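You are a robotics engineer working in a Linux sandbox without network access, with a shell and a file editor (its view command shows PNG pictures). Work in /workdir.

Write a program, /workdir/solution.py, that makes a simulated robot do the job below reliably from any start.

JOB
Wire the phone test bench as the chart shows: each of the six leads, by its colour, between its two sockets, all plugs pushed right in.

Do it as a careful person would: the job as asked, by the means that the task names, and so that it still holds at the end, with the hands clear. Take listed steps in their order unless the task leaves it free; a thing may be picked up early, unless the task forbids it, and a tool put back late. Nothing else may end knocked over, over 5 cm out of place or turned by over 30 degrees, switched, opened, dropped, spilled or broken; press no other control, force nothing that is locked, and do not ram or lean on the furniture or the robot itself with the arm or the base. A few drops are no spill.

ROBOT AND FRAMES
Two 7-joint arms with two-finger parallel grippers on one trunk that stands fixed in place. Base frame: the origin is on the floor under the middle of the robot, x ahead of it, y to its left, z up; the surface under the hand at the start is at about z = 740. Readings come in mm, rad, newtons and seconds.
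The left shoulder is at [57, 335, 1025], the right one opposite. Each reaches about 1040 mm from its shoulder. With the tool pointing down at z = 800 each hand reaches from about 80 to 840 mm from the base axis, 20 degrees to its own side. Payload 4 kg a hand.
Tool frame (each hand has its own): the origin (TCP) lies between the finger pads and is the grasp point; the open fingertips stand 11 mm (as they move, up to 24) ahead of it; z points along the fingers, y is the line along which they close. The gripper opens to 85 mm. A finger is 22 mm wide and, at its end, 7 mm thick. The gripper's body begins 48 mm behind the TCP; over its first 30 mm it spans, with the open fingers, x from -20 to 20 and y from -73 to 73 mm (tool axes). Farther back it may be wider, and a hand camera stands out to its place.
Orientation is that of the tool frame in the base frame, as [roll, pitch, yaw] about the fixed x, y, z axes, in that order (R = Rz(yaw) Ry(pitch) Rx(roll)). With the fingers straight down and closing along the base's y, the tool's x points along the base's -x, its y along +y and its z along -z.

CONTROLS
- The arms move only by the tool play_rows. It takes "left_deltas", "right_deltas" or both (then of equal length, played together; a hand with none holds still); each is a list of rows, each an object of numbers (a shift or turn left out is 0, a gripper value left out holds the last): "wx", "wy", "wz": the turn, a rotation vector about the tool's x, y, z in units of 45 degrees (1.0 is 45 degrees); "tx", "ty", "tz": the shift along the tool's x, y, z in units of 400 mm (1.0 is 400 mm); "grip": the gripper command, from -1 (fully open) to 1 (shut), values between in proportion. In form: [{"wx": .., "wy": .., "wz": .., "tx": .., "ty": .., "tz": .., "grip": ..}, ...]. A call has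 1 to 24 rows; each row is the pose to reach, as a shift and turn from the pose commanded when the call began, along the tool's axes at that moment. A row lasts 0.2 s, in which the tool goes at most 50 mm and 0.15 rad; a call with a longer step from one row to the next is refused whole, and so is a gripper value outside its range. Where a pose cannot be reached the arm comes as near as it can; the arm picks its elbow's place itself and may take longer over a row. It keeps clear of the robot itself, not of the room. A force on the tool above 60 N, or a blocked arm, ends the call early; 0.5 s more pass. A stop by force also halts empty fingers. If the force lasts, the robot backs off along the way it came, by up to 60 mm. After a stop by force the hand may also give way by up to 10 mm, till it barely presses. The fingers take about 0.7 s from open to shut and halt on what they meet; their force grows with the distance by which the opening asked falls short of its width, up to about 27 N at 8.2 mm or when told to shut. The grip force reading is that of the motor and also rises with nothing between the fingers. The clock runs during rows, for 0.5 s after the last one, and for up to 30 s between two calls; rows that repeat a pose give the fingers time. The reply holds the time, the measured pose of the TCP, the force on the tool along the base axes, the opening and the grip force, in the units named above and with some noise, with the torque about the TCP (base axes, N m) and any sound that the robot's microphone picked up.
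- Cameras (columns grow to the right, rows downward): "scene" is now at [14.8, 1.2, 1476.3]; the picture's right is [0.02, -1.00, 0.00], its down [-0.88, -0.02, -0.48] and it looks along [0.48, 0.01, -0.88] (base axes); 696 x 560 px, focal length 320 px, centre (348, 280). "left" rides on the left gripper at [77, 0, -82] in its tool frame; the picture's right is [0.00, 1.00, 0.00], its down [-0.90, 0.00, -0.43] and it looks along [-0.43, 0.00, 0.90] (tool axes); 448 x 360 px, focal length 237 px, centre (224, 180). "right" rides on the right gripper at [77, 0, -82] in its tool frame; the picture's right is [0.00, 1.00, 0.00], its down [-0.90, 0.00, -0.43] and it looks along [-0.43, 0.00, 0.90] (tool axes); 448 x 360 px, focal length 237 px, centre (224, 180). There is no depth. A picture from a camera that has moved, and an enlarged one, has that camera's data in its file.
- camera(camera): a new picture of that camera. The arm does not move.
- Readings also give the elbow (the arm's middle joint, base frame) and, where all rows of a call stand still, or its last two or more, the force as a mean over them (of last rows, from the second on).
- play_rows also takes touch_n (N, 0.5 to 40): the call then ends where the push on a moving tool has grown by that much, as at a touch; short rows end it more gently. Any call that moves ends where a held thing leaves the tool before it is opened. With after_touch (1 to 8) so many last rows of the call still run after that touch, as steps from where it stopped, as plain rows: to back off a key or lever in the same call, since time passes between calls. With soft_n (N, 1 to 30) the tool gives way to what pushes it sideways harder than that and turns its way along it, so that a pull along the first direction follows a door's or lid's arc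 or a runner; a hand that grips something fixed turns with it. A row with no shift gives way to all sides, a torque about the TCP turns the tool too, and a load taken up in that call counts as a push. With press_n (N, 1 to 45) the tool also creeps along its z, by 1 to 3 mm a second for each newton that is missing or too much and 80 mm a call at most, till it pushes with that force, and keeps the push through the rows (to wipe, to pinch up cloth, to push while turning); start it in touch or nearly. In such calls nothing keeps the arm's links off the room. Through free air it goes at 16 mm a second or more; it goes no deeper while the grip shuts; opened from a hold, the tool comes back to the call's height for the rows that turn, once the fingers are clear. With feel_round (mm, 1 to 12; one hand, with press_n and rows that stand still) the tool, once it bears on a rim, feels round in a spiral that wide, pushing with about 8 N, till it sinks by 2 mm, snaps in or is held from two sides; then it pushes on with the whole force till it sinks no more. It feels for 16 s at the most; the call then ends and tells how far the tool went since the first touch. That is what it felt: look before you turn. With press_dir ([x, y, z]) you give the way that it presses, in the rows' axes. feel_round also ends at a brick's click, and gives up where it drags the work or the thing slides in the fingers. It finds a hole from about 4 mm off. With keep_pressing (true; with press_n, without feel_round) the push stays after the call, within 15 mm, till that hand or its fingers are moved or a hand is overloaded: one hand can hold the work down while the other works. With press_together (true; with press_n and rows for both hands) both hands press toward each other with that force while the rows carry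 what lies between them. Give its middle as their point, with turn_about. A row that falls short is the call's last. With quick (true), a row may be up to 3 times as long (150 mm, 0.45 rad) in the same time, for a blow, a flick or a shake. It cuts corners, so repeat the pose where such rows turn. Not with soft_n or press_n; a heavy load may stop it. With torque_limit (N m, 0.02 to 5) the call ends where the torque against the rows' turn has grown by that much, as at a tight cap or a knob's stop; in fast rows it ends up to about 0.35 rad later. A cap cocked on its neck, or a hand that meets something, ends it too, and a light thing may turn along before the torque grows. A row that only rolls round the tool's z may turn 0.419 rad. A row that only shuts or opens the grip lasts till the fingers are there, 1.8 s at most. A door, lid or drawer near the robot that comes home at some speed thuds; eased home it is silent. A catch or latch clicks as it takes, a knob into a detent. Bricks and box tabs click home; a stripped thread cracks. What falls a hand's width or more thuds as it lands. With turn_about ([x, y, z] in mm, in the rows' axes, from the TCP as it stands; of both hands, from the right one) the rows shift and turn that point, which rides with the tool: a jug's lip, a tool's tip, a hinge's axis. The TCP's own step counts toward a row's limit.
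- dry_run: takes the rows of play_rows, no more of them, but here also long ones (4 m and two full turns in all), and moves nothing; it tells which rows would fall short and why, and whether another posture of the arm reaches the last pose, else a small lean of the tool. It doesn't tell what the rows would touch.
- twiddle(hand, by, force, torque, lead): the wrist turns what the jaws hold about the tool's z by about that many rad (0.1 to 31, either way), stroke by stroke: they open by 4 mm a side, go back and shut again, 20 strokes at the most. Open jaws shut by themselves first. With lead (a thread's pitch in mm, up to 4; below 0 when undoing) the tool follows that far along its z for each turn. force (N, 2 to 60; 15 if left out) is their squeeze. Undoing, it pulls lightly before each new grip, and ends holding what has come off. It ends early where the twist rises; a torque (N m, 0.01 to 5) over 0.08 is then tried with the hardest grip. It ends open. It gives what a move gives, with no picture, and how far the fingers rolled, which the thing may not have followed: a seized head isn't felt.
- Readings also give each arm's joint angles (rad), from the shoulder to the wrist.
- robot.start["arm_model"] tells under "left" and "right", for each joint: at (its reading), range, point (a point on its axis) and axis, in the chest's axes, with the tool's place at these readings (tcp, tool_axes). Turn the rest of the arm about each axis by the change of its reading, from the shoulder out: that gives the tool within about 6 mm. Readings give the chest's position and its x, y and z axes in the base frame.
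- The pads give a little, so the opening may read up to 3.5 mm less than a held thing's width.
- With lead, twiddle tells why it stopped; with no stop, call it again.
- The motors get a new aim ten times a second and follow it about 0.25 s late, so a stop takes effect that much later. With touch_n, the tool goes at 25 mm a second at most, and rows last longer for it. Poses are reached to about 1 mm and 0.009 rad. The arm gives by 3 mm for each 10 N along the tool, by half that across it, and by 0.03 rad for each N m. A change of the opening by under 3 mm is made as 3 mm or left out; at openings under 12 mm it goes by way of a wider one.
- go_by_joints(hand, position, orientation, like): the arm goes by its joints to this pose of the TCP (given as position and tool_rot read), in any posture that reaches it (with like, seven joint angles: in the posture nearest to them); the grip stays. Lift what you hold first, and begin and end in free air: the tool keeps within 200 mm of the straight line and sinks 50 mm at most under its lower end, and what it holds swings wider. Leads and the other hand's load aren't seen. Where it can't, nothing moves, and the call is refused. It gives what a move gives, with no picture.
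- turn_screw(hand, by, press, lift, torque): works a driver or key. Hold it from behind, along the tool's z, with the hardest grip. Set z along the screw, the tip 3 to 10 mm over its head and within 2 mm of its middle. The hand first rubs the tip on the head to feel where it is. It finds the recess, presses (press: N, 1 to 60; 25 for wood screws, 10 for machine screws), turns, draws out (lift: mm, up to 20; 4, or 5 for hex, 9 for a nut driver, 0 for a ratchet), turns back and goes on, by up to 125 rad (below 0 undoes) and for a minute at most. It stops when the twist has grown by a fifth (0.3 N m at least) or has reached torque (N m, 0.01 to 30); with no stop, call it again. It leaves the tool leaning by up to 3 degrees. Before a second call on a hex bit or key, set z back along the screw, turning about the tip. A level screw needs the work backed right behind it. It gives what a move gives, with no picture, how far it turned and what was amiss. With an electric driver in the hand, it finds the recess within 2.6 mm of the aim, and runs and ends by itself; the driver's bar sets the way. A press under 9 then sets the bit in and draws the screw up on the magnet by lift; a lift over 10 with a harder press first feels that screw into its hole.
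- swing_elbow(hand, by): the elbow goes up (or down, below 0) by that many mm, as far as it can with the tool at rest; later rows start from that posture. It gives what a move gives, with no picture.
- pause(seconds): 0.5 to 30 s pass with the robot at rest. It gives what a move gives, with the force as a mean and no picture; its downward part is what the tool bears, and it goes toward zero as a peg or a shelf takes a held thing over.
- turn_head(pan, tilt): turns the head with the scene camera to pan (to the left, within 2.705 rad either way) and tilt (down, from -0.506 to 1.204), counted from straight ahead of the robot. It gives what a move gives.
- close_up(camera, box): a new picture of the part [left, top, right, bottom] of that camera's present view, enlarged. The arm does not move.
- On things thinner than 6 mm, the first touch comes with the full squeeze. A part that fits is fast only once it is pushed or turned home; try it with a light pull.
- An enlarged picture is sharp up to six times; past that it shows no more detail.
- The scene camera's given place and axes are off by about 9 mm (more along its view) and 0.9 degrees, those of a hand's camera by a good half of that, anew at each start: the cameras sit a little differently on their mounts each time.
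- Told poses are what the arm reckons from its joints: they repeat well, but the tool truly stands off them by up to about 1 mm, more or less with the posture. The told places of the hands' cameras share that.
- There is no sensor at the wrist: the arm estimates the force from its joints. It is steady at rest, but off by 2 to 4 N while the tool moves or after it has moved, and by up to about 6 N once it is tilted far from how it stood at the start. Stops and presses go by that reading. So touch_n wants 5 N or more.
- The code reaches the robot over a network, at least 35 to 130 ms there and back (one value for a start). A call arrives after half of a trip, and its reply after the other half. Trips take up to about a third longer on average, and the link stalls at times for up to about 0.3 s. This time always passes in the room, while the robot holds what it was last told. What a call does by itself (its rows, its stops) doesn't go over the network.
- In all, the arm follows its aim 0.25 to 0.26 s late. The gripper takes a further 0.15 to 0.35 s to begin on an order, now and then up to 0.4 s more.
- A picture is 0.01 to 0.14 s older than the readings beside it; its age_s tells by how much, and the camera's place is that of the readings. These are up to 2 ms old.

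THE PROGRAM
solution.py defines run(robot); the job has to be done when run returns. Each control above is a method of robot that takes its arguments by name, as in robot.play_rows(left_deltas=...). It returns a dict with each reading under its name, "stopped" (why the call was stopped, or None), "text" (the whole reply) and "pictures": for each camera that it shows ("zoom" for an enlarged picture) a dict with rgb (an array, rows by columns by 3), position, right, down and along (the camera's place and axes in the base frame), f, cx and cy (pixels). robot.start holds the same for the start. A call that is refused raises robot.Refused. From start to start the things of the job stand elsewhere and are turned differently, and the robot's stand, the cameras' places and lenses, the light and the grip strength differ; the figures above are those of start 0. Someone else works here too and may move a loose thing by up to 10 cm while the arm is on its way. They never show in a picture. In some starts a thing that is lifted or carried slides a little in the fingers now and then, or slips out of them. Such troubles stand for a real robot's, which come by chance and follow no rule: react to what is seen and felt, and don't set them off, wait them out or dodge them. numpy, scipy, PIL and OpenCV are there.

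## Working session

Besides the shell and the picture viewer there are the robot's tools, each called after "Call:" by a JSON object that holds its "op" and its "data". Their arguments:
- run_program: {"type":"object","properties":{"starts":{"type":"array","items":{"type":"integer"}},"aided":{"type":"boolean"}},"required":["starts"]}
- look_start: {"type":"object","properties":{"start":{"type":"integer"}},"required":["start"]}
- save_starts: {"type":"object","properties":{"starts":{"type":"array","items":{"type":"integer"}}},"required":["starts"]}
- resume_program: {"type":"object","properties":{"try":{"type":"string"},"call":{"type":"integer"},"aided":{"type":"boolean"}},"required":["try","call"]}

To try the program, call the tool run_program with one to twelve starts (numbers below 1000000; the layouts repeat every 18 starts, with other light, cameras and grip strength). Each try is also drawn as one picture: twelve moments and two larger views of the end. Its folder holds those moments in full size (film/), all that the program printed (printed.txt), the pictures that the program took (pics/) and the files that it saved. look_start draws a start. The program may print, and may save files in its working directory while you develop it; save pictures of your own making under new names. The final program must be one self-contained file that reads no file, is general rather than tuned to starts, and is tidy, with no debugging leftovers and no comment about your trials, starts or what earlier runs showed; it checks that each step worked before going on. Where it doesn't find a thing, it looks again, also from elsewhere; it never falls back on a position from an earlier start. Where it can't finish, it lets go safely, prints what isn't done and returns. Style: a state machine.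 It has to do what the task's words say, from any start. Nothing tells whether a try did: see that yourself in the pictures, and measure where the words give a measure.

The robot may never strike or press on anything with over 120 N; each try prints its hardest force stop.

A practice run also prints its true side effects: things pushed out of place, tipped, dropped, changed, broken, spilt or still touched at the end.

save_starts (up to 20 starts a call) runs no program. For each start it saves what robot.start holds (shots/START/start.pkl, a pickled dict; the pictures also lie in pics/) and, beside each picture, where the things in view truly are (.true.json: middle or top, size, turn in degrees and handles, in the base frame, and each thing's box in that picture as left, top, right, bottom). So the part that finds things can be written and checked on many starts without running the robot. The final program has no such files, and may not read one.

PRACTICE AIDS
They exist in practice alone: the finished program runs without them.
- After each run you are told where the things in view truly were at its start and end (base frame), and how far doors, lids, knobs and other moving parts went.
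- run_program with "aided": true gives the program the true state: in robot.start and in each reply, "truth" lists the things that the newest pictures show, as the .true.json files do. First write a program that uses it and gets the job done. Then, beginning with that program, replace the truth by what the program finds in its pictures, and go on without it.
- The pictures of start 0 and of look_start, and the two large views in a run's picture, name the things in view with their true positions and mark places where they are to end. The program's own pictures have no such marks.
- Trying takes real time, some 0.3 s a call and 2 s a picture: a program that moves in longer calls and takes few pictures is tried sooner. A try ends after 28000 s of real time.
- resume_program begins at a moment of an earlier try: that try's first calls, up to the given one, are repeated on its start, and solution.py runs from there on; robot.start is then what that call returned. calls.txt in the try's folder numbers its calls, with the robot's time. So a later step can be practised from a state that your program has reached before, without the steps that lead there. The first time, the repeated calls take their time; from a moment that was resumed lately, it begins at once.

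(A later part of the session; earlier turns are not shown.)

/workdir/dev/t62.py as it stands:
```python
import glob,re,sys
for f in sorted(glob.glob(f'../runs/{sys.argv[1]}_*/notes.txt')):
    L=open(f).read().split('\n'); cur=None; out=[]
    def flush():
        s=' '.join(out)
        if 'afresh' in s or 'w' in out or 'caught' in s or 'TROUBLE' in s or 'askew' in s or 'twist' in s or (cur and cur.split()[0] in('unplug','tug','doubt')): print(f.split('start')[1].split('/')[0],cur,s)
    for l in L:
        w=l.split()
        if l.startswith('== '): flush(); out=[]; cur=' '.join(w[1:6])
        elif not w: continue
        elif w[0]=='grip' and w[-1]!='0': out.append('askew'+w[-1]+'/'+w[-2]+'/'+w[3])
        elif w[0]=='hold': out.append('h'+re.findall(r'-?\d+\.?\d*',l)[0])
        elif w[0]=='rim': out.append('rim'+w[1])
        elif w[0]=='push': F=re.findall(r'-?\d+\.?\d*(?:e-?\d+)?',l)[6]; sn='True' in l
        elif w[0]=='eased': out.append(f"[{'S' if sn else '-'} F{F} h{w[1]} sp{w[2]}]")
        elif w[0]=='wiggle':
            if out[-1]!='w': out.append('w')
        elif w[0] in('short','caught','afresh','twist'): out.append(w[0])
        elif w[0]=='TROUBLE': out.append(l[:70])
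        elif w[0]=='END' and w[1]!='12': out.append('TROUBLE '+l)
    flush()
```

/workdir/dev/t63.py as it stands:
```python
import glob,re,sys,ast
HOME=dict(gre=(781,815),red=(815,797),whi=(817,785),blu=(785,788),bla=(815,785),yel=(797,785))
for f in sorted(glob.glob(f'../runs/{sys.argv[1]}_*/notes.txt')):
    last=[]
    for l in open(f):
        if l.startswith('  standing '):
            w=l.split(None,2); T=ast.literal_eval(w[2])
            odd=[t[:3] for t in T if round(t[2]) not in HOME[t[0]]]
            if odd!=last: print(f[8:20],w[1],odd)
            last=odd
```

Call:
{"op": "run_program", "data": {"starts": [94,95,96,97,98,99,100,101,102,103,104,105], "aided": true}}

```text
start 94: the program ran to its end; ended at 1324 s after 768 calls; force stops 0; side effects: none; picture: runs/030_start94/film.png
truly, at the start (base frame, mm): black lead middle [367.0, -35.0, 743.0]; black plug middle [354.0, 284.0, 745.0], turned -2.0 degrees; black plug middle [378.0, -355.0, 745.0], turned -178.0 degrees; green lead middle [367.0, 194.0, 743.0]; green plug middle [396.0, 341.0, 745.0], turned -11.0 degrees; green plug middle [337.0, 48.0, 745.0], turned 170.0 degrees; white lead middle [400.0, -238.0, 742.0]; white plug middle [394.0, -46.0, 744.0], turned 1.0 degrees; white plug middle [403.0, -430.0, 744.0], turned -179.0 degrees; red lead middle [485.0, 191.0, 743.0]; red plug middle [521.0, 346.0, 745.0], turned -13.0 degrees; red plug middle [447.0, 36.0, 745.0], turned 167.0 degrees; blue lead middle [473.0, -308.0, 742.0]; blue plug middle [436.0, -135.0, 744.0], turned 12.0 degrees; blue plug middle [507.0, -480.0, 744.0], turned -168.0 degrees; yellow lead middle [494.0, -32.0, 742.0]
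truly, at the end (base frame, mm): black lead middle [551.0, -126.0, 805.0]; black plug middle [560.0, 107.0, 815.0], turned 90.0 degrees; black plug middle [560.0, -365.0, 785.0], turned 90.0 degrees; green lead middle [577.0, 210.0, 870.0]; green plug middle [560.0, 235.0, 781.0], turned 115.0 degrees; green plug middle [560.0, 145.0, 815.0], turned 90.0 degrees; white lead middle [568.0, -86.0, 829.0]; white plug middle [560.0, 28.0, 817.0], turned 90.0 degrees; white plug middle [560.0, -194.0, 785.0], turned 89.0 degrees; red lead middle [560.0, 10.0, 821.0]; red plug middle [560.0, 69.0, 815.0], turned 90.0 degrees; red plug middle [560.0, -61.0, 797.0], turned 91.0 degrees; blue lead middle [602.0, -330.0, 812.0]; blue plug middle [560.0, -236.0, 785.0], turned 91.0 degrees; blue plug middle [561.0, -419.0, 788.0], turned 90.0 degrees; yellow lead middle [606.0, -205.0, 825.0]

start 95: the program ran to its end; ended at 1305 s after 747 calls; force stops 0; side effects: none; picture: runs/030_start95/film.png
truly, at the start (base frame, mm): black lead middle [311.0, -94.0, 742.0]; black plug middle [359.0, 217.0, 746.0], turned -30.0 degrees; black plug middle [296.0, -413.0, 745.0], turned 179.0 degrees; green lead middle [326.0, 225.0, 743.0]; green plug middle [326.0, 375.0, 745.0], turned -1.0 degrees; green plug middle [313.0, 78.0, 749.0], turned 168.0 degrees; white lead middle [348.0, -237.0, 742.0]; white plug middle [338.0, -45.0, 744.0], turned -2.0 degrees; white plug middle [371.0, -427.0, 744.0], turned -172.0 degrees; red lead middle [357.0, 150.0, 743.0]; red plug middle [309.0, 302.0, 746.0], turned 17.0 degrees; red plug middle [405.0, -2.0, 745.0], turned -163.0 degrees; blue lead middle [454.0, -226.0, 742.0]; blue plug middle [460.0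, -49.0, 744.0], turned -2.0 degrees; blue plug middle [445.0, -401.0, 744.0], turned 178.0 degrees; yellow lead middle [420.0, 36.0, 742.0]
truly, at the end (base frame, mm): black lead middle [501.0, -79.0, 805.0]; black plug middle [510.0, 157.0, 815.0], turned 90.0 degrees; black plug middle [510.0, -315.0, 785.0], turned 46.0 degrees; green lead middle [517.0, 260.0, 874.0]; green plug middle [510.0, 285.0, 781.0], turned 40.0 degrees; green plug middle [510.0, 195.0, 815.0], turned 116.0 degrees; white lead middle [554.0, -38.0, 860.0]; white plug middle [510.0, 78.0, 817.0], turned 91.0 degrees; white plug middle [510.0, -144.0, 785.0], turned 90.0 degrees; red lead middle [507.0, 71.0, 826.0]; red plug middle [510.0, 119.0, 815.0], turned 90.0 degrees; red plug middle [510.0, -11.0, 797.0], turned 140.0 degrees; blue lead middle [554.0, -285.0, 825.0]; blue plug middle [510.0, -186.0, 785.0], turned 90.0 degrees; blue plug middle [511.0, -369.0, 788.0], turned 90.0 degrees; yellow lead middle [557.0, -153.0, 836.0]

start 96: the program ran to its end; ended at 1325 s after 743 calls; force stops 0; side effects: none; picture: runs/030_start96/film.png
truly, at the start (base frame, mm): black lead middle [363.0, -82.0, 742.0]; black plug middle [352.0, 237.0, 745.0], turned 2.0 degrees; black plug middle [371.0, -402.0, 745.0], turned -178.0 degrees; green lead middle [410.0, 195.0, 743.0]; green plug middle [395.0, 343.0, 745.0], turned 5.0 degrees; green plug middle [423.0, 45.0, 745.0], turned -175.0 degrees; white lead middle [491.0, -320.0, 742.0]; white plug middle [514.0, -130.0, 744.0], turned -7.0 degrees; white plug middle [466.0, -511.0, 744.0], turned 173.0 degrees; red lead middle [478.0, 170.0, 743.0]; red plug middle [484.0, 329.0, 745.0], turned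 -3.0 degrees; red plug middle [469.0, 10.0, 745.0], turned 177.0 degrees; blue lead middle [438.0, -276.0, 742.0]; blue plug middle [437.0, -99.0, 744.0], turned 0.0 degrees; blue plug middle [437.0, -451.0, 744.0], turned -180.0 degrees; yellow lead middle [498.0, 7.0, 742.0]
truly, at the end (base frame, mm): black lead middle [550.0, -127.0, 806.0]; black plug middle [560.0, 107.0, 815.0], turned 90.0 degrees; black plug middle [560.0, -365.0, 785.0], turned 46.0 degrees; green lead middle [569.0, 212.0, 872.0]; green plug middle [560.0, 235.0, 781.0], turned 115.0 degrees; green plug middle [560.0, 145.0, 815.0], turned 115.0 degrees; white lead middle [573.0, -86.0, 830.0]; white plug middle [560.0, 28.0, 817.0], turned 90.0 degrees; white plug middle [560.0, -194.0, 785.0], turned 90.0 degrees; red lead middle [590.0, 8.0, 874.0]; red plug middle [560.0, 69.0, 815.0], turned 90.0 degrees; red plug middle [560.0, -61.0, 797.0], turned 138.0 degrees; blue lead middle [587.0, -325.0, 864.0]; blue plug middle [560.0, -236.0, 785.0], turned 90.0 degrees; blue plug middle [561.0, -419.0, 788.0], turned 89.0 degrees; yellow lead middle [609.0, -205.0, 824.0]

start 97: the program ran to its end; ended at 1106 s after 612 calls; force stops 0; side effects: none; picture: runs/030_start97/film.png
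truly, at the start (base frame, mm): black lead middle [380.0, -36.0, 742.0]; black plug middle [377.0, 284.0, 745.0], turned 0.0 degrees; black plug middle [381.0, -355.0, 745.0], turned -180.0 degrees; green lead middle [444.0, 254.0, 743.0]; green plug middle [459.0, 402.0, 745.0], turned -6.0 degrees; green plug middle [428.0, 105.0, 745.0], turned 174.0 degrees; white lead middle [521.0, -215.0, 742.0]; white plug middle [527.0, -24.0, 744.0], turned 5.0 degrees; white plug middle [492.0, -405.0, 744.0], turned 169.0 degrees; red lead middle [541.0, 298.0, 743.0]; red plug middle [573.0, 454.0, 745.0], turned -12.0 degrees; red plug middle [506.0, 142.0, 745.0], turned 168.0 degrees; blue lead middle [470.0, -88.0, 742.0]; blue plug middle [465.0, 89.0, 744.0], turned 1.0 degrees; blue plug middle [473.0, -264.0, 744.0], turned -179.0 degrees; yellow lead middle [567.0, -54.0, 742.0]
truly, at the end (base frame, mm): black lead middle [600.0, -28.0, 806.0]; black plug middle [610.0, 207.0, 815.0], turned 90.0 degrees; black plug middle [610.0, -265.0, 785.0], turned 46.0 degrees; green lead middle [626.0, 310.0, 871.0]; green plug middle [610.0, 335.0, 781.0], turned 90.0 degrees; green plug middle [610.0, 245.0, 815.0], turned 91.0 degrees; white lead middle [622.0, 17.0, 839.0]; white plug middle [610.0, 128.0, 817.0], turned 89.0 degrees; white plug middle [610.0, -94.0, 785.0], turned 90.0 degrees; red lead middle [637.0, 118.0, 870.0]; red plug middle [610.0, 169.0, 815.0], turned 40.0 degrees; red plug middle [610.0, 39.0, 797.0], turned 90.0 degrees; blue lead middle [629.0, -224.0, 867.0]; blue plug middle [610.0, -136.0, 785.0], turned 89.0 degrees; blue plug middle [610.0, -319.0, 788.0], turned 90.0 degrees; yellow lead middle [654.0, -100.0, 836.0]

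start 98: the program ran to its end; ended at 1198 s after 728 calls; force stops 0; side effects: none; picture: runs/030_start98/film.png
truly, at the start (base frame, mm): black lead middle [342.0, -43.0, 742.0]; black plug middle [368.0, 275.0, 745.0], turned -5.0 degrees; black plug middle [312.0, -361.0, 745.0], turned 175.0 degrees; green lead middle [321.0, 272.0, 743.0]; green plug middle [309.0, 421.0, 745.0], turned 4.0 degrees; green plug middle [331.0, 122.0, 745.0], turned -176.0 degrees; white lead middle [383.0, -177.0, 743.0]; white plug middle [360.0, 13.0, 744.0], turned 7.0 degrees; white plug middle [423.0, -364.0, 744.0], turned -159.0 degrees; red lead middle [404.0, 289.0, 743.0]; red plug middle [428.0, 446.0, 745.0], turned -9.0 degrees; red plug middle [378.0, 132.0, 745.0], turned 171.0 degrees; blue lead middle [396.0, -258.0, 742.0]; blue plug middle [392.0, -85.0, 744.0], turned 13.0 degrees; blue plug middle [391.0, -432.0, 744.0], turned -177.0 degrees; yellow lead middle [417.0, -25.0, 742.0]
truly, at the end (base frame, mm): black lead middle [501.0, -28.0, 806.0]; black plug middle [510.0, 207.0, 815.0], turned 90.0 degrees; black plug middle [510.0, -265.0, 785.0], turned 45.0 degrees; green lead middle [527.0, 309.0, 871.0]; green plug middle [510.0, 335.0, 781.0], turned 39.0 degrees; green plug middle [510.0, 245.0, 815.0], turned 90.0 degrees; white lead middle [520.0, 15.0, 827.0]; white plug middle [510.0, 128.0, 817.0], turned 90.0 degrees; white plug middle [511.0, -94.0, 785.0], turned 90.0 degrees; red lead middle [510.0, 110.0, 821.0]; red plug middle [510.0, 169.0, 815.0], turned 90.0 degrees; red plug middle [510.0, 39.0, 797.0], turned 90.0 degrees; blue lead middle [553.0, -237.0, 832.0]; blue plug middle [510.0,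 -136.0, 785.0], turned 90.0 degrees; blue plug middle [511.0, -319.0, 788.0], turned 89.0 degrees; yellow lead middle [557.0, -104.0, 843.0]

start 99: the program ran to its end; ended at 1175 s after 674 calls; force stops 0; side effects: none; picture: runs/030_start99/film.png
truly, at the start (base frame, mm): black lead middle [421.0, -8.0, 742.0]; black plug middle [405.0, 311.0, 745.0], turned 3.0 degrees; black plug middle [434.0, -328.0, 745.0], turned -177.0 degrees; green lead middle [455.0, 186.0, 743.0]; green plug middle [461.0, 336.0, 745.0], turned -2.0 degrees; green plug middle [448.0, 37.0, 745.0], turned 178.0 degrees; white lead middle [449.0, -256.0, 742.0]; white plug middle [445.0, -64.0, 744.0], turned 1.0 degrees; white plug middle [450.0, -448.0, 744.0], turned -179.0 degrees; red lead middle [541.0, 123.0, 743.0]; red plug middle [525.0, 282.0, 745.0], turned 6.0 degrees; red plug middle [556.0, -36.0, 745.0], turned -175.0 degrees; blue lead middle [491.0, -298.0, 742.0]; blue plug middle [497.0, -121.0, 744.0], turned -2.0 degrees; blue plug middle [482.0, -474.0, 744.0], turned 178.0 degrees; yellow lead middle [546.0, -57.0, 744.0]
truly, at the end (base frame, mm): black lead middle [601.0, -73.0, 810.0]; black plug middle [610.0, 157.0, 815.0], turned 134.0 degrees; black plug middle [610.0, -315.0, 785.0], turned 91.0 degrees; green lead middle [635.0, 263.0, 861.0]; green plug middle [610.0, 285.0, 781.0], turned 90.0 degrees; green plug middle [610.0, 195.0, 815.0], turned 90.0 degrees; white lead middle [613.0, -45.0, 840.0]; white plug middle [610.0, 78.0, 817.0], turned 89.0 degrees; white plug middle [610.0, -144.0, 785.0], turned 89.0 degrees; red lead middle [642.0, 48.0, 871.0]; red plug middle [610.0, 119.0, 815.0], turned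 90.0 degrees; red plug middle [610.0, -11.0, 797.0], turned 135.0 degrees; blue lead middle [643.0, -277.0, 854.0]; blue plug middle [610.0, -186.0, 785.0], turned 90.0 degrees; blue plug middle [610.0, -369.0, 788.0], turned 89.0 degrees; yellow lead middle [656.0, -154.0, 837.0]

start 100: the program ran to its end; ended at 1166 s after 664 calls; force stops 0; side effects: none; picture: runs/030_start100/film.png
truly, at the start (base frame, mm): black lead middle [528.0, 23.0, 743.0]; black plug middle [524.0, 342.0, 745.0], turned -5.0 degrees; black plug middle [510.0, -294.0, 746.0], turned 177.0 degrees; green lead middle [410.0, 240.0, 743.0]; green plug middle [432.0, 388.0, 745.0], turned -9.0 degrees; green plug middle [385.0, 93.0, 745.0], turned 171.0 degrees; white lead middle [448.0, -94.0, 742.0]; white plug middle [469.0, 97.0, 744.0], turned -6.0 degrees; white plug middle [425.0, -285.0, 744.0], turned 174.0 degrees; red lead middle [536.0, 243.0, 744.0]; red plug middle [565.0, 400.0, 745.0], turned -10.0 degrees; red plug middle [499.0, 88.0, 746.0], turned 166.0 degrees; blue lead middle [524.0, -250.0, 742.0]; blue plug middle [480.0, -78.0, 744.0], turned 9.0 degrees; blue plug middle [566.0, -421.0, 744.0], turned -166.0 degrees; yellow lead middle [567.0, -65.0, 742.0]
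truly, at the end (base frame, mm): black lead middle [598.0, -25.0, 803.0]; black plug middle [610.0, 207.0, 815.0], turned 90.0 degrees; black plug middle [610.0, -265.0, 785.0], turned 91.0 degrees; green lead middle [626.0, 311.0, 870.0]; green plug middle [610.0, 335.0, 781.0], turned 90.0 degrees; green plug middle [610.0, 245.0, 815.0], turned 91.0 degrees; white lead middle [615.0, 7.0, 841.0]; white plug middle [610.0, 128.0, 817.0], turned 89.0 degrees; white plug middle [611.0, -94.0, 785.0], turned 90.0 degrees; red lead middle [642.0, 117.0, 866.0]; red plug middle [610.0, 169.0, 815.0], turned 90.0 degrees; red plug middle [610.0, 39.0, 797.0], turned 90.0 degrees; blue lead middle [627.0, -233.0, 867.0]; blue plug middle [610.0, -136.0, 785.0], turned 90.0 degrees; blue plug middle [610.0, -319.0, 788.0], turned 91.0 degrees; yellow lead middle [653.0, -100.0, 837.0]

start 101: the program ran to its end; ended at 1073 s after 606 calls; force stops 0; side effects: none; picture: runs/030_start101/film.png
truly, at the start (base frame, mm): black lead middle [337.0, 104.0, 742.0]; black plug middle [327.0, 424.0, 745.0], turned 1.0 degrees; black plug middle [343.0, -215.0, 745.0], turned -179.0 degrees; green lead middle [397.0, 381.0, 743.0]; green plug middle [378.0, 529.0, 745.0], turned 7.0 degrees; green plug middle [414.0, 232.0, 745.0], turned -173.0 degrees; white lead middle [474.0, -119.0, 742.0]; white plug middle [411.0, 62.0, 744.0], turned 18.0 degrees; white plug middle [531.0, -301.0, 744.0], turned -165.0 degrees; red lead middle [507.0, 278.0, 743.0]; red plug middle [503.0, 438.0, 745.0], turned 1.0 degrees; red plug middle [508.0, 119.0, 745.0], turned -179.0 degrees; blue lead middle [443.0, -155.0, 743.0]; blue plug middle [465.0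, 16.0, 744.0], turned -4.0 degrees; blue plug middle [468.0, -321.0, 744.0], turned -151.0 degrees; yellow lead middle [489.0, 146.0, 742.0]
truly, at the end (base frame, mm): black lead middle [552.0, 77.0, 809.0]; black plug middle [560.0, 307.0, 815.0], turned 135.0 degrees; black plug middle [560.0, -165.0, 785.0], turned 90.0 degrees; green lead middle [581.0, 407.0, 869.0]; green plug middle [560.0, 435.0, 780.0], turned 65.0 degrees; green plug middle [560.0, 345.0, 815.0], turned 65.0 degrees; white lead middle [566.0, 120.0, 822.0]; white plug middle [560.0, 228.0, 817.0], turned 90.0 degrees; white plug middle [560.0, 6.0, 785.0], turned 90.0 degrees; red lead middle [583.0, 190.0, 877.0]; red plug middle [560.0, 269.0, 815.0], turned 41.0 degrees; red plug middle [560.0, 139.0, 797.0], turned 178.0 degrees; blue lead middle [595.0, -125.0, 850.0]; blue plug middle [560.0, -36.0, 785.0], turned 89.0 degrees; blue plug middle [560.0, -219.0, 788.0], turned 89.0 degrees; yellow lead middle [606.0, -5.0, 836.0]

start 102: the program ran to its end; ended at 1296 s after 769 calls; force stops 0; side effects: none; picture: runs/030_start102/film.png
truly, at the start (base frame, mm): black lead middle [559.0, -112.0, 742.0]; black plug middle [518.0, 204.0, 745.0], turned 8.0 degrees; black plug middle [595.0, -430.0, 745.0], turned -173.0 degrees; green lead middle [485.0, 247.0, 743.0]; green plug middle [491.0, 396.0, 745.0], turned -3.0 degrees; green plug middle [477.0, 97.0, 745.0], turned 177.0 degrees; white lead middle [440.0, -134.0, 742.0]; white plug middle [426.0, 58.0, 744.0], turned 4.0 degrees; white plug middle [452.0, -326.0, 744.0], turned -176.0 degrees; red lead middle [563.0, 279.0, 743.0]; red plug middle [564.0, 439.0, 745.0], turned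 -1.0 degrees; red plug middle [560.0, 120.0, 745.0], turned 179.0 degrees; blue lead middle [543.0, -123.0, 742.0]; blue plug middle [533.0, 53.0, 744.0], turned 3.0 degrees; blue plug middle [549.0, -299.0, 744.0], turned -177.0 degrees; yellow lead middle [592.0, 65.0, 742.0]
truly, at the end (base frame, mm): black lead middle [651.0, -27.0, 811.0]; black plug middle [660.0, 207.0, 815.0], turned 90.0 degrees; black plug middle [660.0, -265.0, 785.0], turned 89.0 degrees; green lead middle [676.0, 311.0, 870.0]; green plug middle [660.0, 335.0, 781.0], turned 89.0 degrees; green plug middle [660.0, 245.0, 815.0], turned 90.0 degrees; white lead middle [663.0, 12.0, 827.0]; white plug middle [660.0, 128.0, 817.0], turned 90.0 degrees; white plug middle [660.0, -94.0, 785.0], turned 90.0 degrees; red lead middle [692.0, 115.0, 865.0]; red plug middle [660.0, 169.0, 815.0], turned 65.0 degrees; red plug middle [660.0, 39.0, 797.0], turned 90.0 degrees; blue lead middle [679.0, -222.0, 867.0]; blue plug middle [660.0, -136.0, 785.0], turned 89.0 degrees; blue plug middle [660.0, -319.0, 788.0], turned 89.0 degrees; yellow lead middle [706.0, -104.0, 822.0]

start 103: the program ran to its end; ended at 1348 s after 794 calls; force stops 0; side effects: none; picture: runs/030_start103/film.png
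truly, at the start (base frame, mm): black lead middle [512.0, -23.0, 742.0]; black plug middle [526.0, 296.0, 745.0], turned -3.0 degrees; black plug middle [494.0, -342.0, 745.0], turned 177.0 degrees; green lead middle [543.0, 223.0, 743.0]; green plug middle [554.0, 372.0, 745.0], turned -4.0 degrees; green plug middle [531.0, 74.0, 745.0], turned 176.0 degrees; white lead middle [532.0, -230.0, 742.0]; white plug middle [546.0, -38.0, 744.0], turned -4.0 degrees; white plug middle [516.0, -421.0, 744.0], turned 176.0 degrees; red lead middle [636.0, 239.0, 743.0]; red plug middle [655.0, 397.0, 745.0], turned -6.0 degrees; red plug middle [616.0, 80.0, 745.0], turned 177.0 degrees; blue lead middle [591.0, -179.0, 742.0]; blue plug middle [598.0, -2.0, 744.0], turned -2.0 degrees; blue plug middle [582.0, -354.0, 744.0], turned 178.0 degrees; yellow lead middle [632.0, 17.0, 744.0]
truly, at the end (base frame, mm): black lead middle [700.0, -24.0, 807.0]; black plug middle [710.0, 207.0, 815.0], turned 135.0 degrees; black plug middle [710.0, -265.0, 785.0], turned 90.0 degrees; green lead middle [727.0, 311.0, 871.0]; green plug middle [710.0, 335.0, 781.0], turned 90.0 degrees; green plug middle [710.0, 245.0, 815.0], turned 90.0 degrees; white lead middle [712.0, 11.0, 836.0]; white plug middle [710.0, 129.0, 817.0], turned 90.0 degrees; white plug middle [710.0, -93.0, 785.0], turned 91.0 degrees; red lead middle [744.0, 98.0, 870.0]; red plug middle [710.0, 169.0, 815.0], turned 65.0 degrees; red plug middle [710.0, 39.0, 797.0], turned 179.0 degrees; blue lead middle [742.0, -231.0, 855.0]; blue plug middle [710.0, -136.0, 785.0], turned 90.0 degrees; blue plug middle [710.0, -319.0, 788.0], turned 89.0 degrees; yellow lead middle [758.0, -107.0, 827.0]

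start 104: the program ran to its end; ended at 1293 s after 776 calls; force stops 0; side effects: none; picture: runs/030_start104/film.png
truly, at the start (base frame, mm): black lead middle [290.0, 148.0, 742.0]; black plug middle [292.0, 467.0, 745.0], turned -1.0 degrees; black plug middle [284.0, -172.0, 745.0], turned 179.0 degrees; green lead middle [351.0, 350.0, 743.0]; green plug middle [363.0, 499.0, 745.0], turned -5.0 degrees; green plug middle [337.0, 201.0, 745.0], turned 175.0 degrees; white lead middle [468.0, -191.0, 742.0]; white plug middle [463.0, 1.0, 744.0], turned 1.0 degrees; white plug middle [471.0, -383.0, 744.0], turned -179.0 degrees; red lead middle [413.0, 290.0, 743.0]; red plug middle [422.0, 449.0, 745.0], turned -4.0 degrees; red plug middle [402.0, 130.0, 745.0], turned 176.0 degrees; blue lead middle [384.0, -55.0, 742.0]; blue plug middle [334.0, 115.0, 744.0], turned 16.0 degrees; blue plug middle [431.0, -225.0, 744.0], turned -164.0 degrees; yellow lead middle [442.0, 87.0, 742.0]
truly, at the end (base frame, mm): black lead middle [500.0, 27.0, 813.0]; black plug middle [510.0, 257.0, 815.0], turned 159.0 degrees; black plug middle [510.0, -215.0, 785.0], turned 91.0 degrees; green lead middle [522.0, 360.0, 873.0]; green plug middle [510.0, 385.0, 781.0], turned 66.0 degrees; green plug middle [510.0, 295.0, 815.0], turned 115.0 degrees; white lead middle [522.0, 53.0, 830.0]; white plug middle [510.0, 178.0, 817.0], turned 89.0 degrees; white plug middle [511.0, -44.0, 785.0], turned 90.0 degrees; red lead middle [544.0, 166.0, 864.0]; red plug middle [510.0, 219.0, 815.0], turned 90.0 degrees; red plug middle [510.0, 89.0, 797.0], turned 90.0 degrees; blue lead middle [557.0, -173.0, 818.0]; blue plug middle [510.0,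 -85.0, 785.0], turned 91.0 degrees; blue plug middle [510.0, -269.0, 788.0], turned 90.0 degrees; yellow lead middle [516.0, -63.0, 803.0]

start 105: the program ran to its end; ended at 1024 s after 594 calls; force stops 0; side effects: none; picture: runs/030_start105/film.png
truly, at the start (base frame, mm): black lead middle [340.0, 43.0, 742.0]; black plug middle [331.0, 362.0, 745.0], turned 1.0 degrees; black plug middle [345.0, -277.0, 745.0], turned -179.0 degrees; green lead middle [394.0, 269.0, 743.0]; green plug middle [377.0, 417.0, 745.0], turned 6.0 degrees; green plug middle [410.0, 120.0, 745.0], turned -174.0 degrees; white lead middle [380.0, -150.0, 742.0]; white plug middle [376.0, 42.0, 744.0], turned 1.0 degrees; white plug middle [382.0, -342.0, 744.0], turned -179.0 degrees; red lead middle [462.0, 293.0, 743.0]; red plug middle [462.0, 452.0, 745.0], turned 0.0 degrees; red plug middle [460.0, 133.0, 745.0], turned 180.0 degrees; blue lead middle [458.0, -184.0, 742.0]; blue plug middle [432.0, -9.0, 744.0], turned 8.0 degrees; blue plug middle [481.0, -358.0, 744.0], turned -172.0 degrees; yellow lead middle [510.0, 128.0, 742.0]
truly, at the end (base frame, mm): black lead middle [551.0, 27.0, 810.0]; black plug middle [560.0, 257.0, 815.0], turned 135.0 degrees; black plug middle [560.0, -215.0, 785.0], turned 90.0 degrees; green lead middle [567.0, 362.0, 873.0]; green plug middle [560.0, 385.0, 781.0], turned 65.0 degrees; green plug middle [560.0, 295.0, 815.0], turned 115.0 degrees; white lead middle [568.0, 67.0, 847.0]; white plug middle [560.0, 178.0, 817.0], turned 90.0 degrees; white plug middle [560.0, -44.0, 785.0], turned 90.0 degrees; red lead middle [593.0, 166.0, 862.0]; red plug middle [560.0, 219.0, 815.0], turned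 115.0 degrees; red plug middle [560.0, 89.0, 797.0], turned 90.0 degrees; blue lead middle [603.0, -179.0, 811.0]; blue plug middle [560.0, -86.0, 785.0], turned 90.0 degrees; blue plug middle [561.0, -269.0, 788.0], turned 89.0 degrees; yellow lead middle [603.0, -53.0, 833.0]
```

```bash
cd /workdir/dev; python3 t63.py 030; python3 t62.py 030 | tail -40; grep -h '  way' ../runs/030*/notes.txt | head -20
```

```text
030_start101 507 [('gre', 435, 780.0)]
030_start98/ 431 [('blu', -323, 782.0)]
030_start98/ 481 []
103 unplug yellow call 145 252.6 h0.5 h0. h0.75 rim0.01 [S F14.2 h0.1 sp0.02]
103 white tester in right 30 askew13/20/17.6 h0.25 h0.25 rim-0.85 [- F19.1 h5.93 sp-0.05] h0. w [S F16.4 h-0.63 sp-0.02] h0.5
103 green supply earth left 45 h0. h0. rim0.56 [- F20. h4.9 sp-0.09] h-0.25 w [S F15. h-0.52 sp0.08] h-0.75
103 black supply minus left 37 h0.5 h0. rim0.4 [- F16.4 h6.56 sp0.14] w [S F14.5 h-1.1 sp0.14] h-1.
104 red meter in left 45 h1.25 h0.5 rim-0.37 [- F20.5 h3.46 sp-0.08] h-0.75 w [S F15.5 h0.47 sp0.06] h0.
104 yellow phone plus left 37 h1.25 TROUBLE there is no room to lay out the yellow lead 164
104 unplug blue call 218 375.7 h-0.25 h1.25 h0.25 rim-0.02 twist [- F16.3 h6.73 sp0.43] w [- F21.7 h4.13 sp0.01] h-1.5 w [S F15.7 h0.57 sp0.17] h0.5
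104 white supply usb right 30 h0.25 h-0.75 rim1.6 [- F20. h3.83 sp0.02] h-0.25 w [S F15.1 h-0.01 sp0.02] h0.5
104 black phone minus left 45 h1.5 h0. rim-0.3 [- F19.1 h3.76 sp-0.06] h-0.5 w [S F15.3 h0.17 sp-0.0] h4.75
104 black supply minus right 45 h-1.5 TROUBLE the right arm did not arrive: stopped in row 8 (right hand): t
104 black supply minus right 37 h-0.75 h0. rim1.85 [- F20. h3.7 sp0.01] h-0.25 w [S F15.5 h-0.41 sp0.0] h0.
94 yellow meter out right 45 TROUBLE something is in the fingers' way 204
94 yellow meter out right 45 TROUBLE something is in the fingers' way 222
94 unplug yellow call 230 412.8 h0. h0.5 h0. rim-0.29 [S F14.2 h-0.82 sp-0.01]
94 yellow meter out right 45 TROUBLE something is in the fingers' way 284
94 yellow meter out right 45 TROUBLE something is in the fingers' way 302
94 unplug yellow call 310 558.3 h0. h0.25 h0.25 rim0.47 [S F15.7 h-0.22 sp-0.04]
95 yellow phone plus left 45 h0.25 h-0.25 rim-0.16 [- F20.8 h3.84 sp-0.07] h-0.25 w [S F14.6 h-0.19 sp0.16] h0.
95 white supply usb right 45 h0.5 h0. rim0.27 twist [- F20.3 h3.41 sp-0.19] h-0.25 w [S F15.7 h-1.09 sp-0.02] h-1.25
95 white tester in left 45 h0. h0. rim0.84 twist twist [- F19.4 h2.28 sp-1.15] h1.75 w [S F5.2 h-2.32 sp0.1] h-2.5
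95 tug blue right [ -62.74 
95 blue phone usb right 61 TROUBLE the blue plug lies awkwardly 339
95 unplug blue call 343 612.1 h1.75 h0.25 h0. rim0.42 [S F14.2 h-0.46 sp0.06]
95 blue phone usb right 61 h-0.25 h0.75 rim-1.03 [S F16.8 h0.56 sp-0.01] h-0.25 w [S F14.5 h0.25 sp0.05] h0.
95 red supply plus right 45 h0. h0. rim0.11 [- F20.6 h1.25 sp-2.46] h-0.25 w [S F15.7 h-0.23 sp-0.02] h0.
95 black phone minus right 61 h1.25 h0.5 rim-0.34 [S F17.9 h-0.13 sp-0.03] h-1.5 w [S F15.6 h0.67 sp0.07] h-0.75 w [S F14.8 h-0.28 sp0.03] h-1.75 afresh h0. [S F19.2 h1.51 sp0.0] h0. w [S F16.5 h-0.01 sp-0.01] h-1.
96 white supply usb right 45 TROUBLE something is in the fingers' way 294
96 white supply usb right 45 TROUBLE something is in the fingers' way 312
96 unplug white call 320 595.7 h2. h-1.75 h0. rim-0.47 [S F15.5 h-0.08 sp-0.03]
96 white supply usb right 30 TROUBLE the white plug lies awkwardly 373
96 unplug white call 377 703.6 h1.75 h-1.5 h0. rim-0.15 [S F15.6 h0.04 sp0.11]
96 black phone minus right 53 h-0.5 h0.75 rim1.17 [- F17.2 h6.47 sp-0.1] h-0.25 w [S F15. h-0.62 sp0.01] h0.
97 black phone minus right 53 h0.5 h0.25 rim0.62 [- F20.1 h4.03 sp-0.11] h0.5 w [S F17.4 h-0.67 sp-0.02] h0.
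98 white tester in left 37 h-0.25 h0.5 rim0.1 [- F20. h3.6 sp-0.08] h-0.75 w [S F16.8 h0.5 sp0.04] h0.75
98 blue phone usb right 61 h-0.5 h-0.25 rim-0.75 [- F13.3 h2.64 sp-0.09] afresh TROUBLE the blue plug slipped out of the fingers 426
98 unplug blue call 434 718.5 h-0.75 h1. h0. rim0.48 [S F17.4 h-0.42 sp0.03] h-1.25 w [S F14.8 h0.68 sp0.08] h0.
98 black phone minus left 45 h-0.25 h0.5 rim0.45 [- F19.2 h4.17 sp0.03] h-0.25 w [S F14.4 h0.4 sp0.12] h0.25
99 yellow phone plus right 45 h-0.75 h0.25 rim-0.06 [- F19.7 h4.2 sp-0.05] h-0.5 w [S F16. h0.14 sp0.09] h1.5
99 green earth point left 37 h0. TROUBLE the green plug slipped out of the fingers 486
99 unplug green call 494 866.8 h0.75 h-0.5 h0. rim0.35 [S F14.7 h0.18 sp-0.05]
  way 2 7.5
  way 2 7.5
  way 2 7.5
  way 2 7.5
  way 2 7.5
  way 2 7.5
  way 2 5.0
```

```bash
cd /workdir/dev; grep -h 'TROUBLE' ../runs/030*/notes.txt | cut -c1-220 | sort | uniq -c | sort -rn | head -30; for d in ../runs/030_*; do echo "$(basename $d): $(tail -n 2 $d/printed.txt | tr '\n' '|' | cut -c1-200)"; done
```

```text
      1 TROUBLE there is no room to lay out the yellow lead 164
      1 TROUBLE the yellow plug slipped out of the fingers 137
      1 TROUBLE the white plug lies awkwardly 373
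      1 TROUBLE the white plug does not go home in tester in 436
      1 TROUBLE the right arm did not arrive: stopped in row 8 (right hand): the held thing left the tool; the commanded pose is now the measured one 702
      1 TROUBLE the green plug slipped out of the fingers 486
      1 TROUBLE the blue plug slipped out of the fingers 426
      1 TROUBLE the blue plug lies awkwardly 339
      1 TROUBLE something is in the fingers' way 312
      1 TROUBLE something is in the fingers' way 302
      1 TROUBLE something is in the fingers' way 294
      1 TROUBLE something is in the fingers' way 284
      1 TROUBLE something is in the fingers' way 222
      1 TROUBLE something is in the fingers' way 204
030_start100: 
030_start101: 
030_start102: 
030_start103: 
030_start104: 
030_start105: 
030_start94: 
030_start95: 
030_start96: 
030_start97: 
030_start98: 
030_start99: 
```

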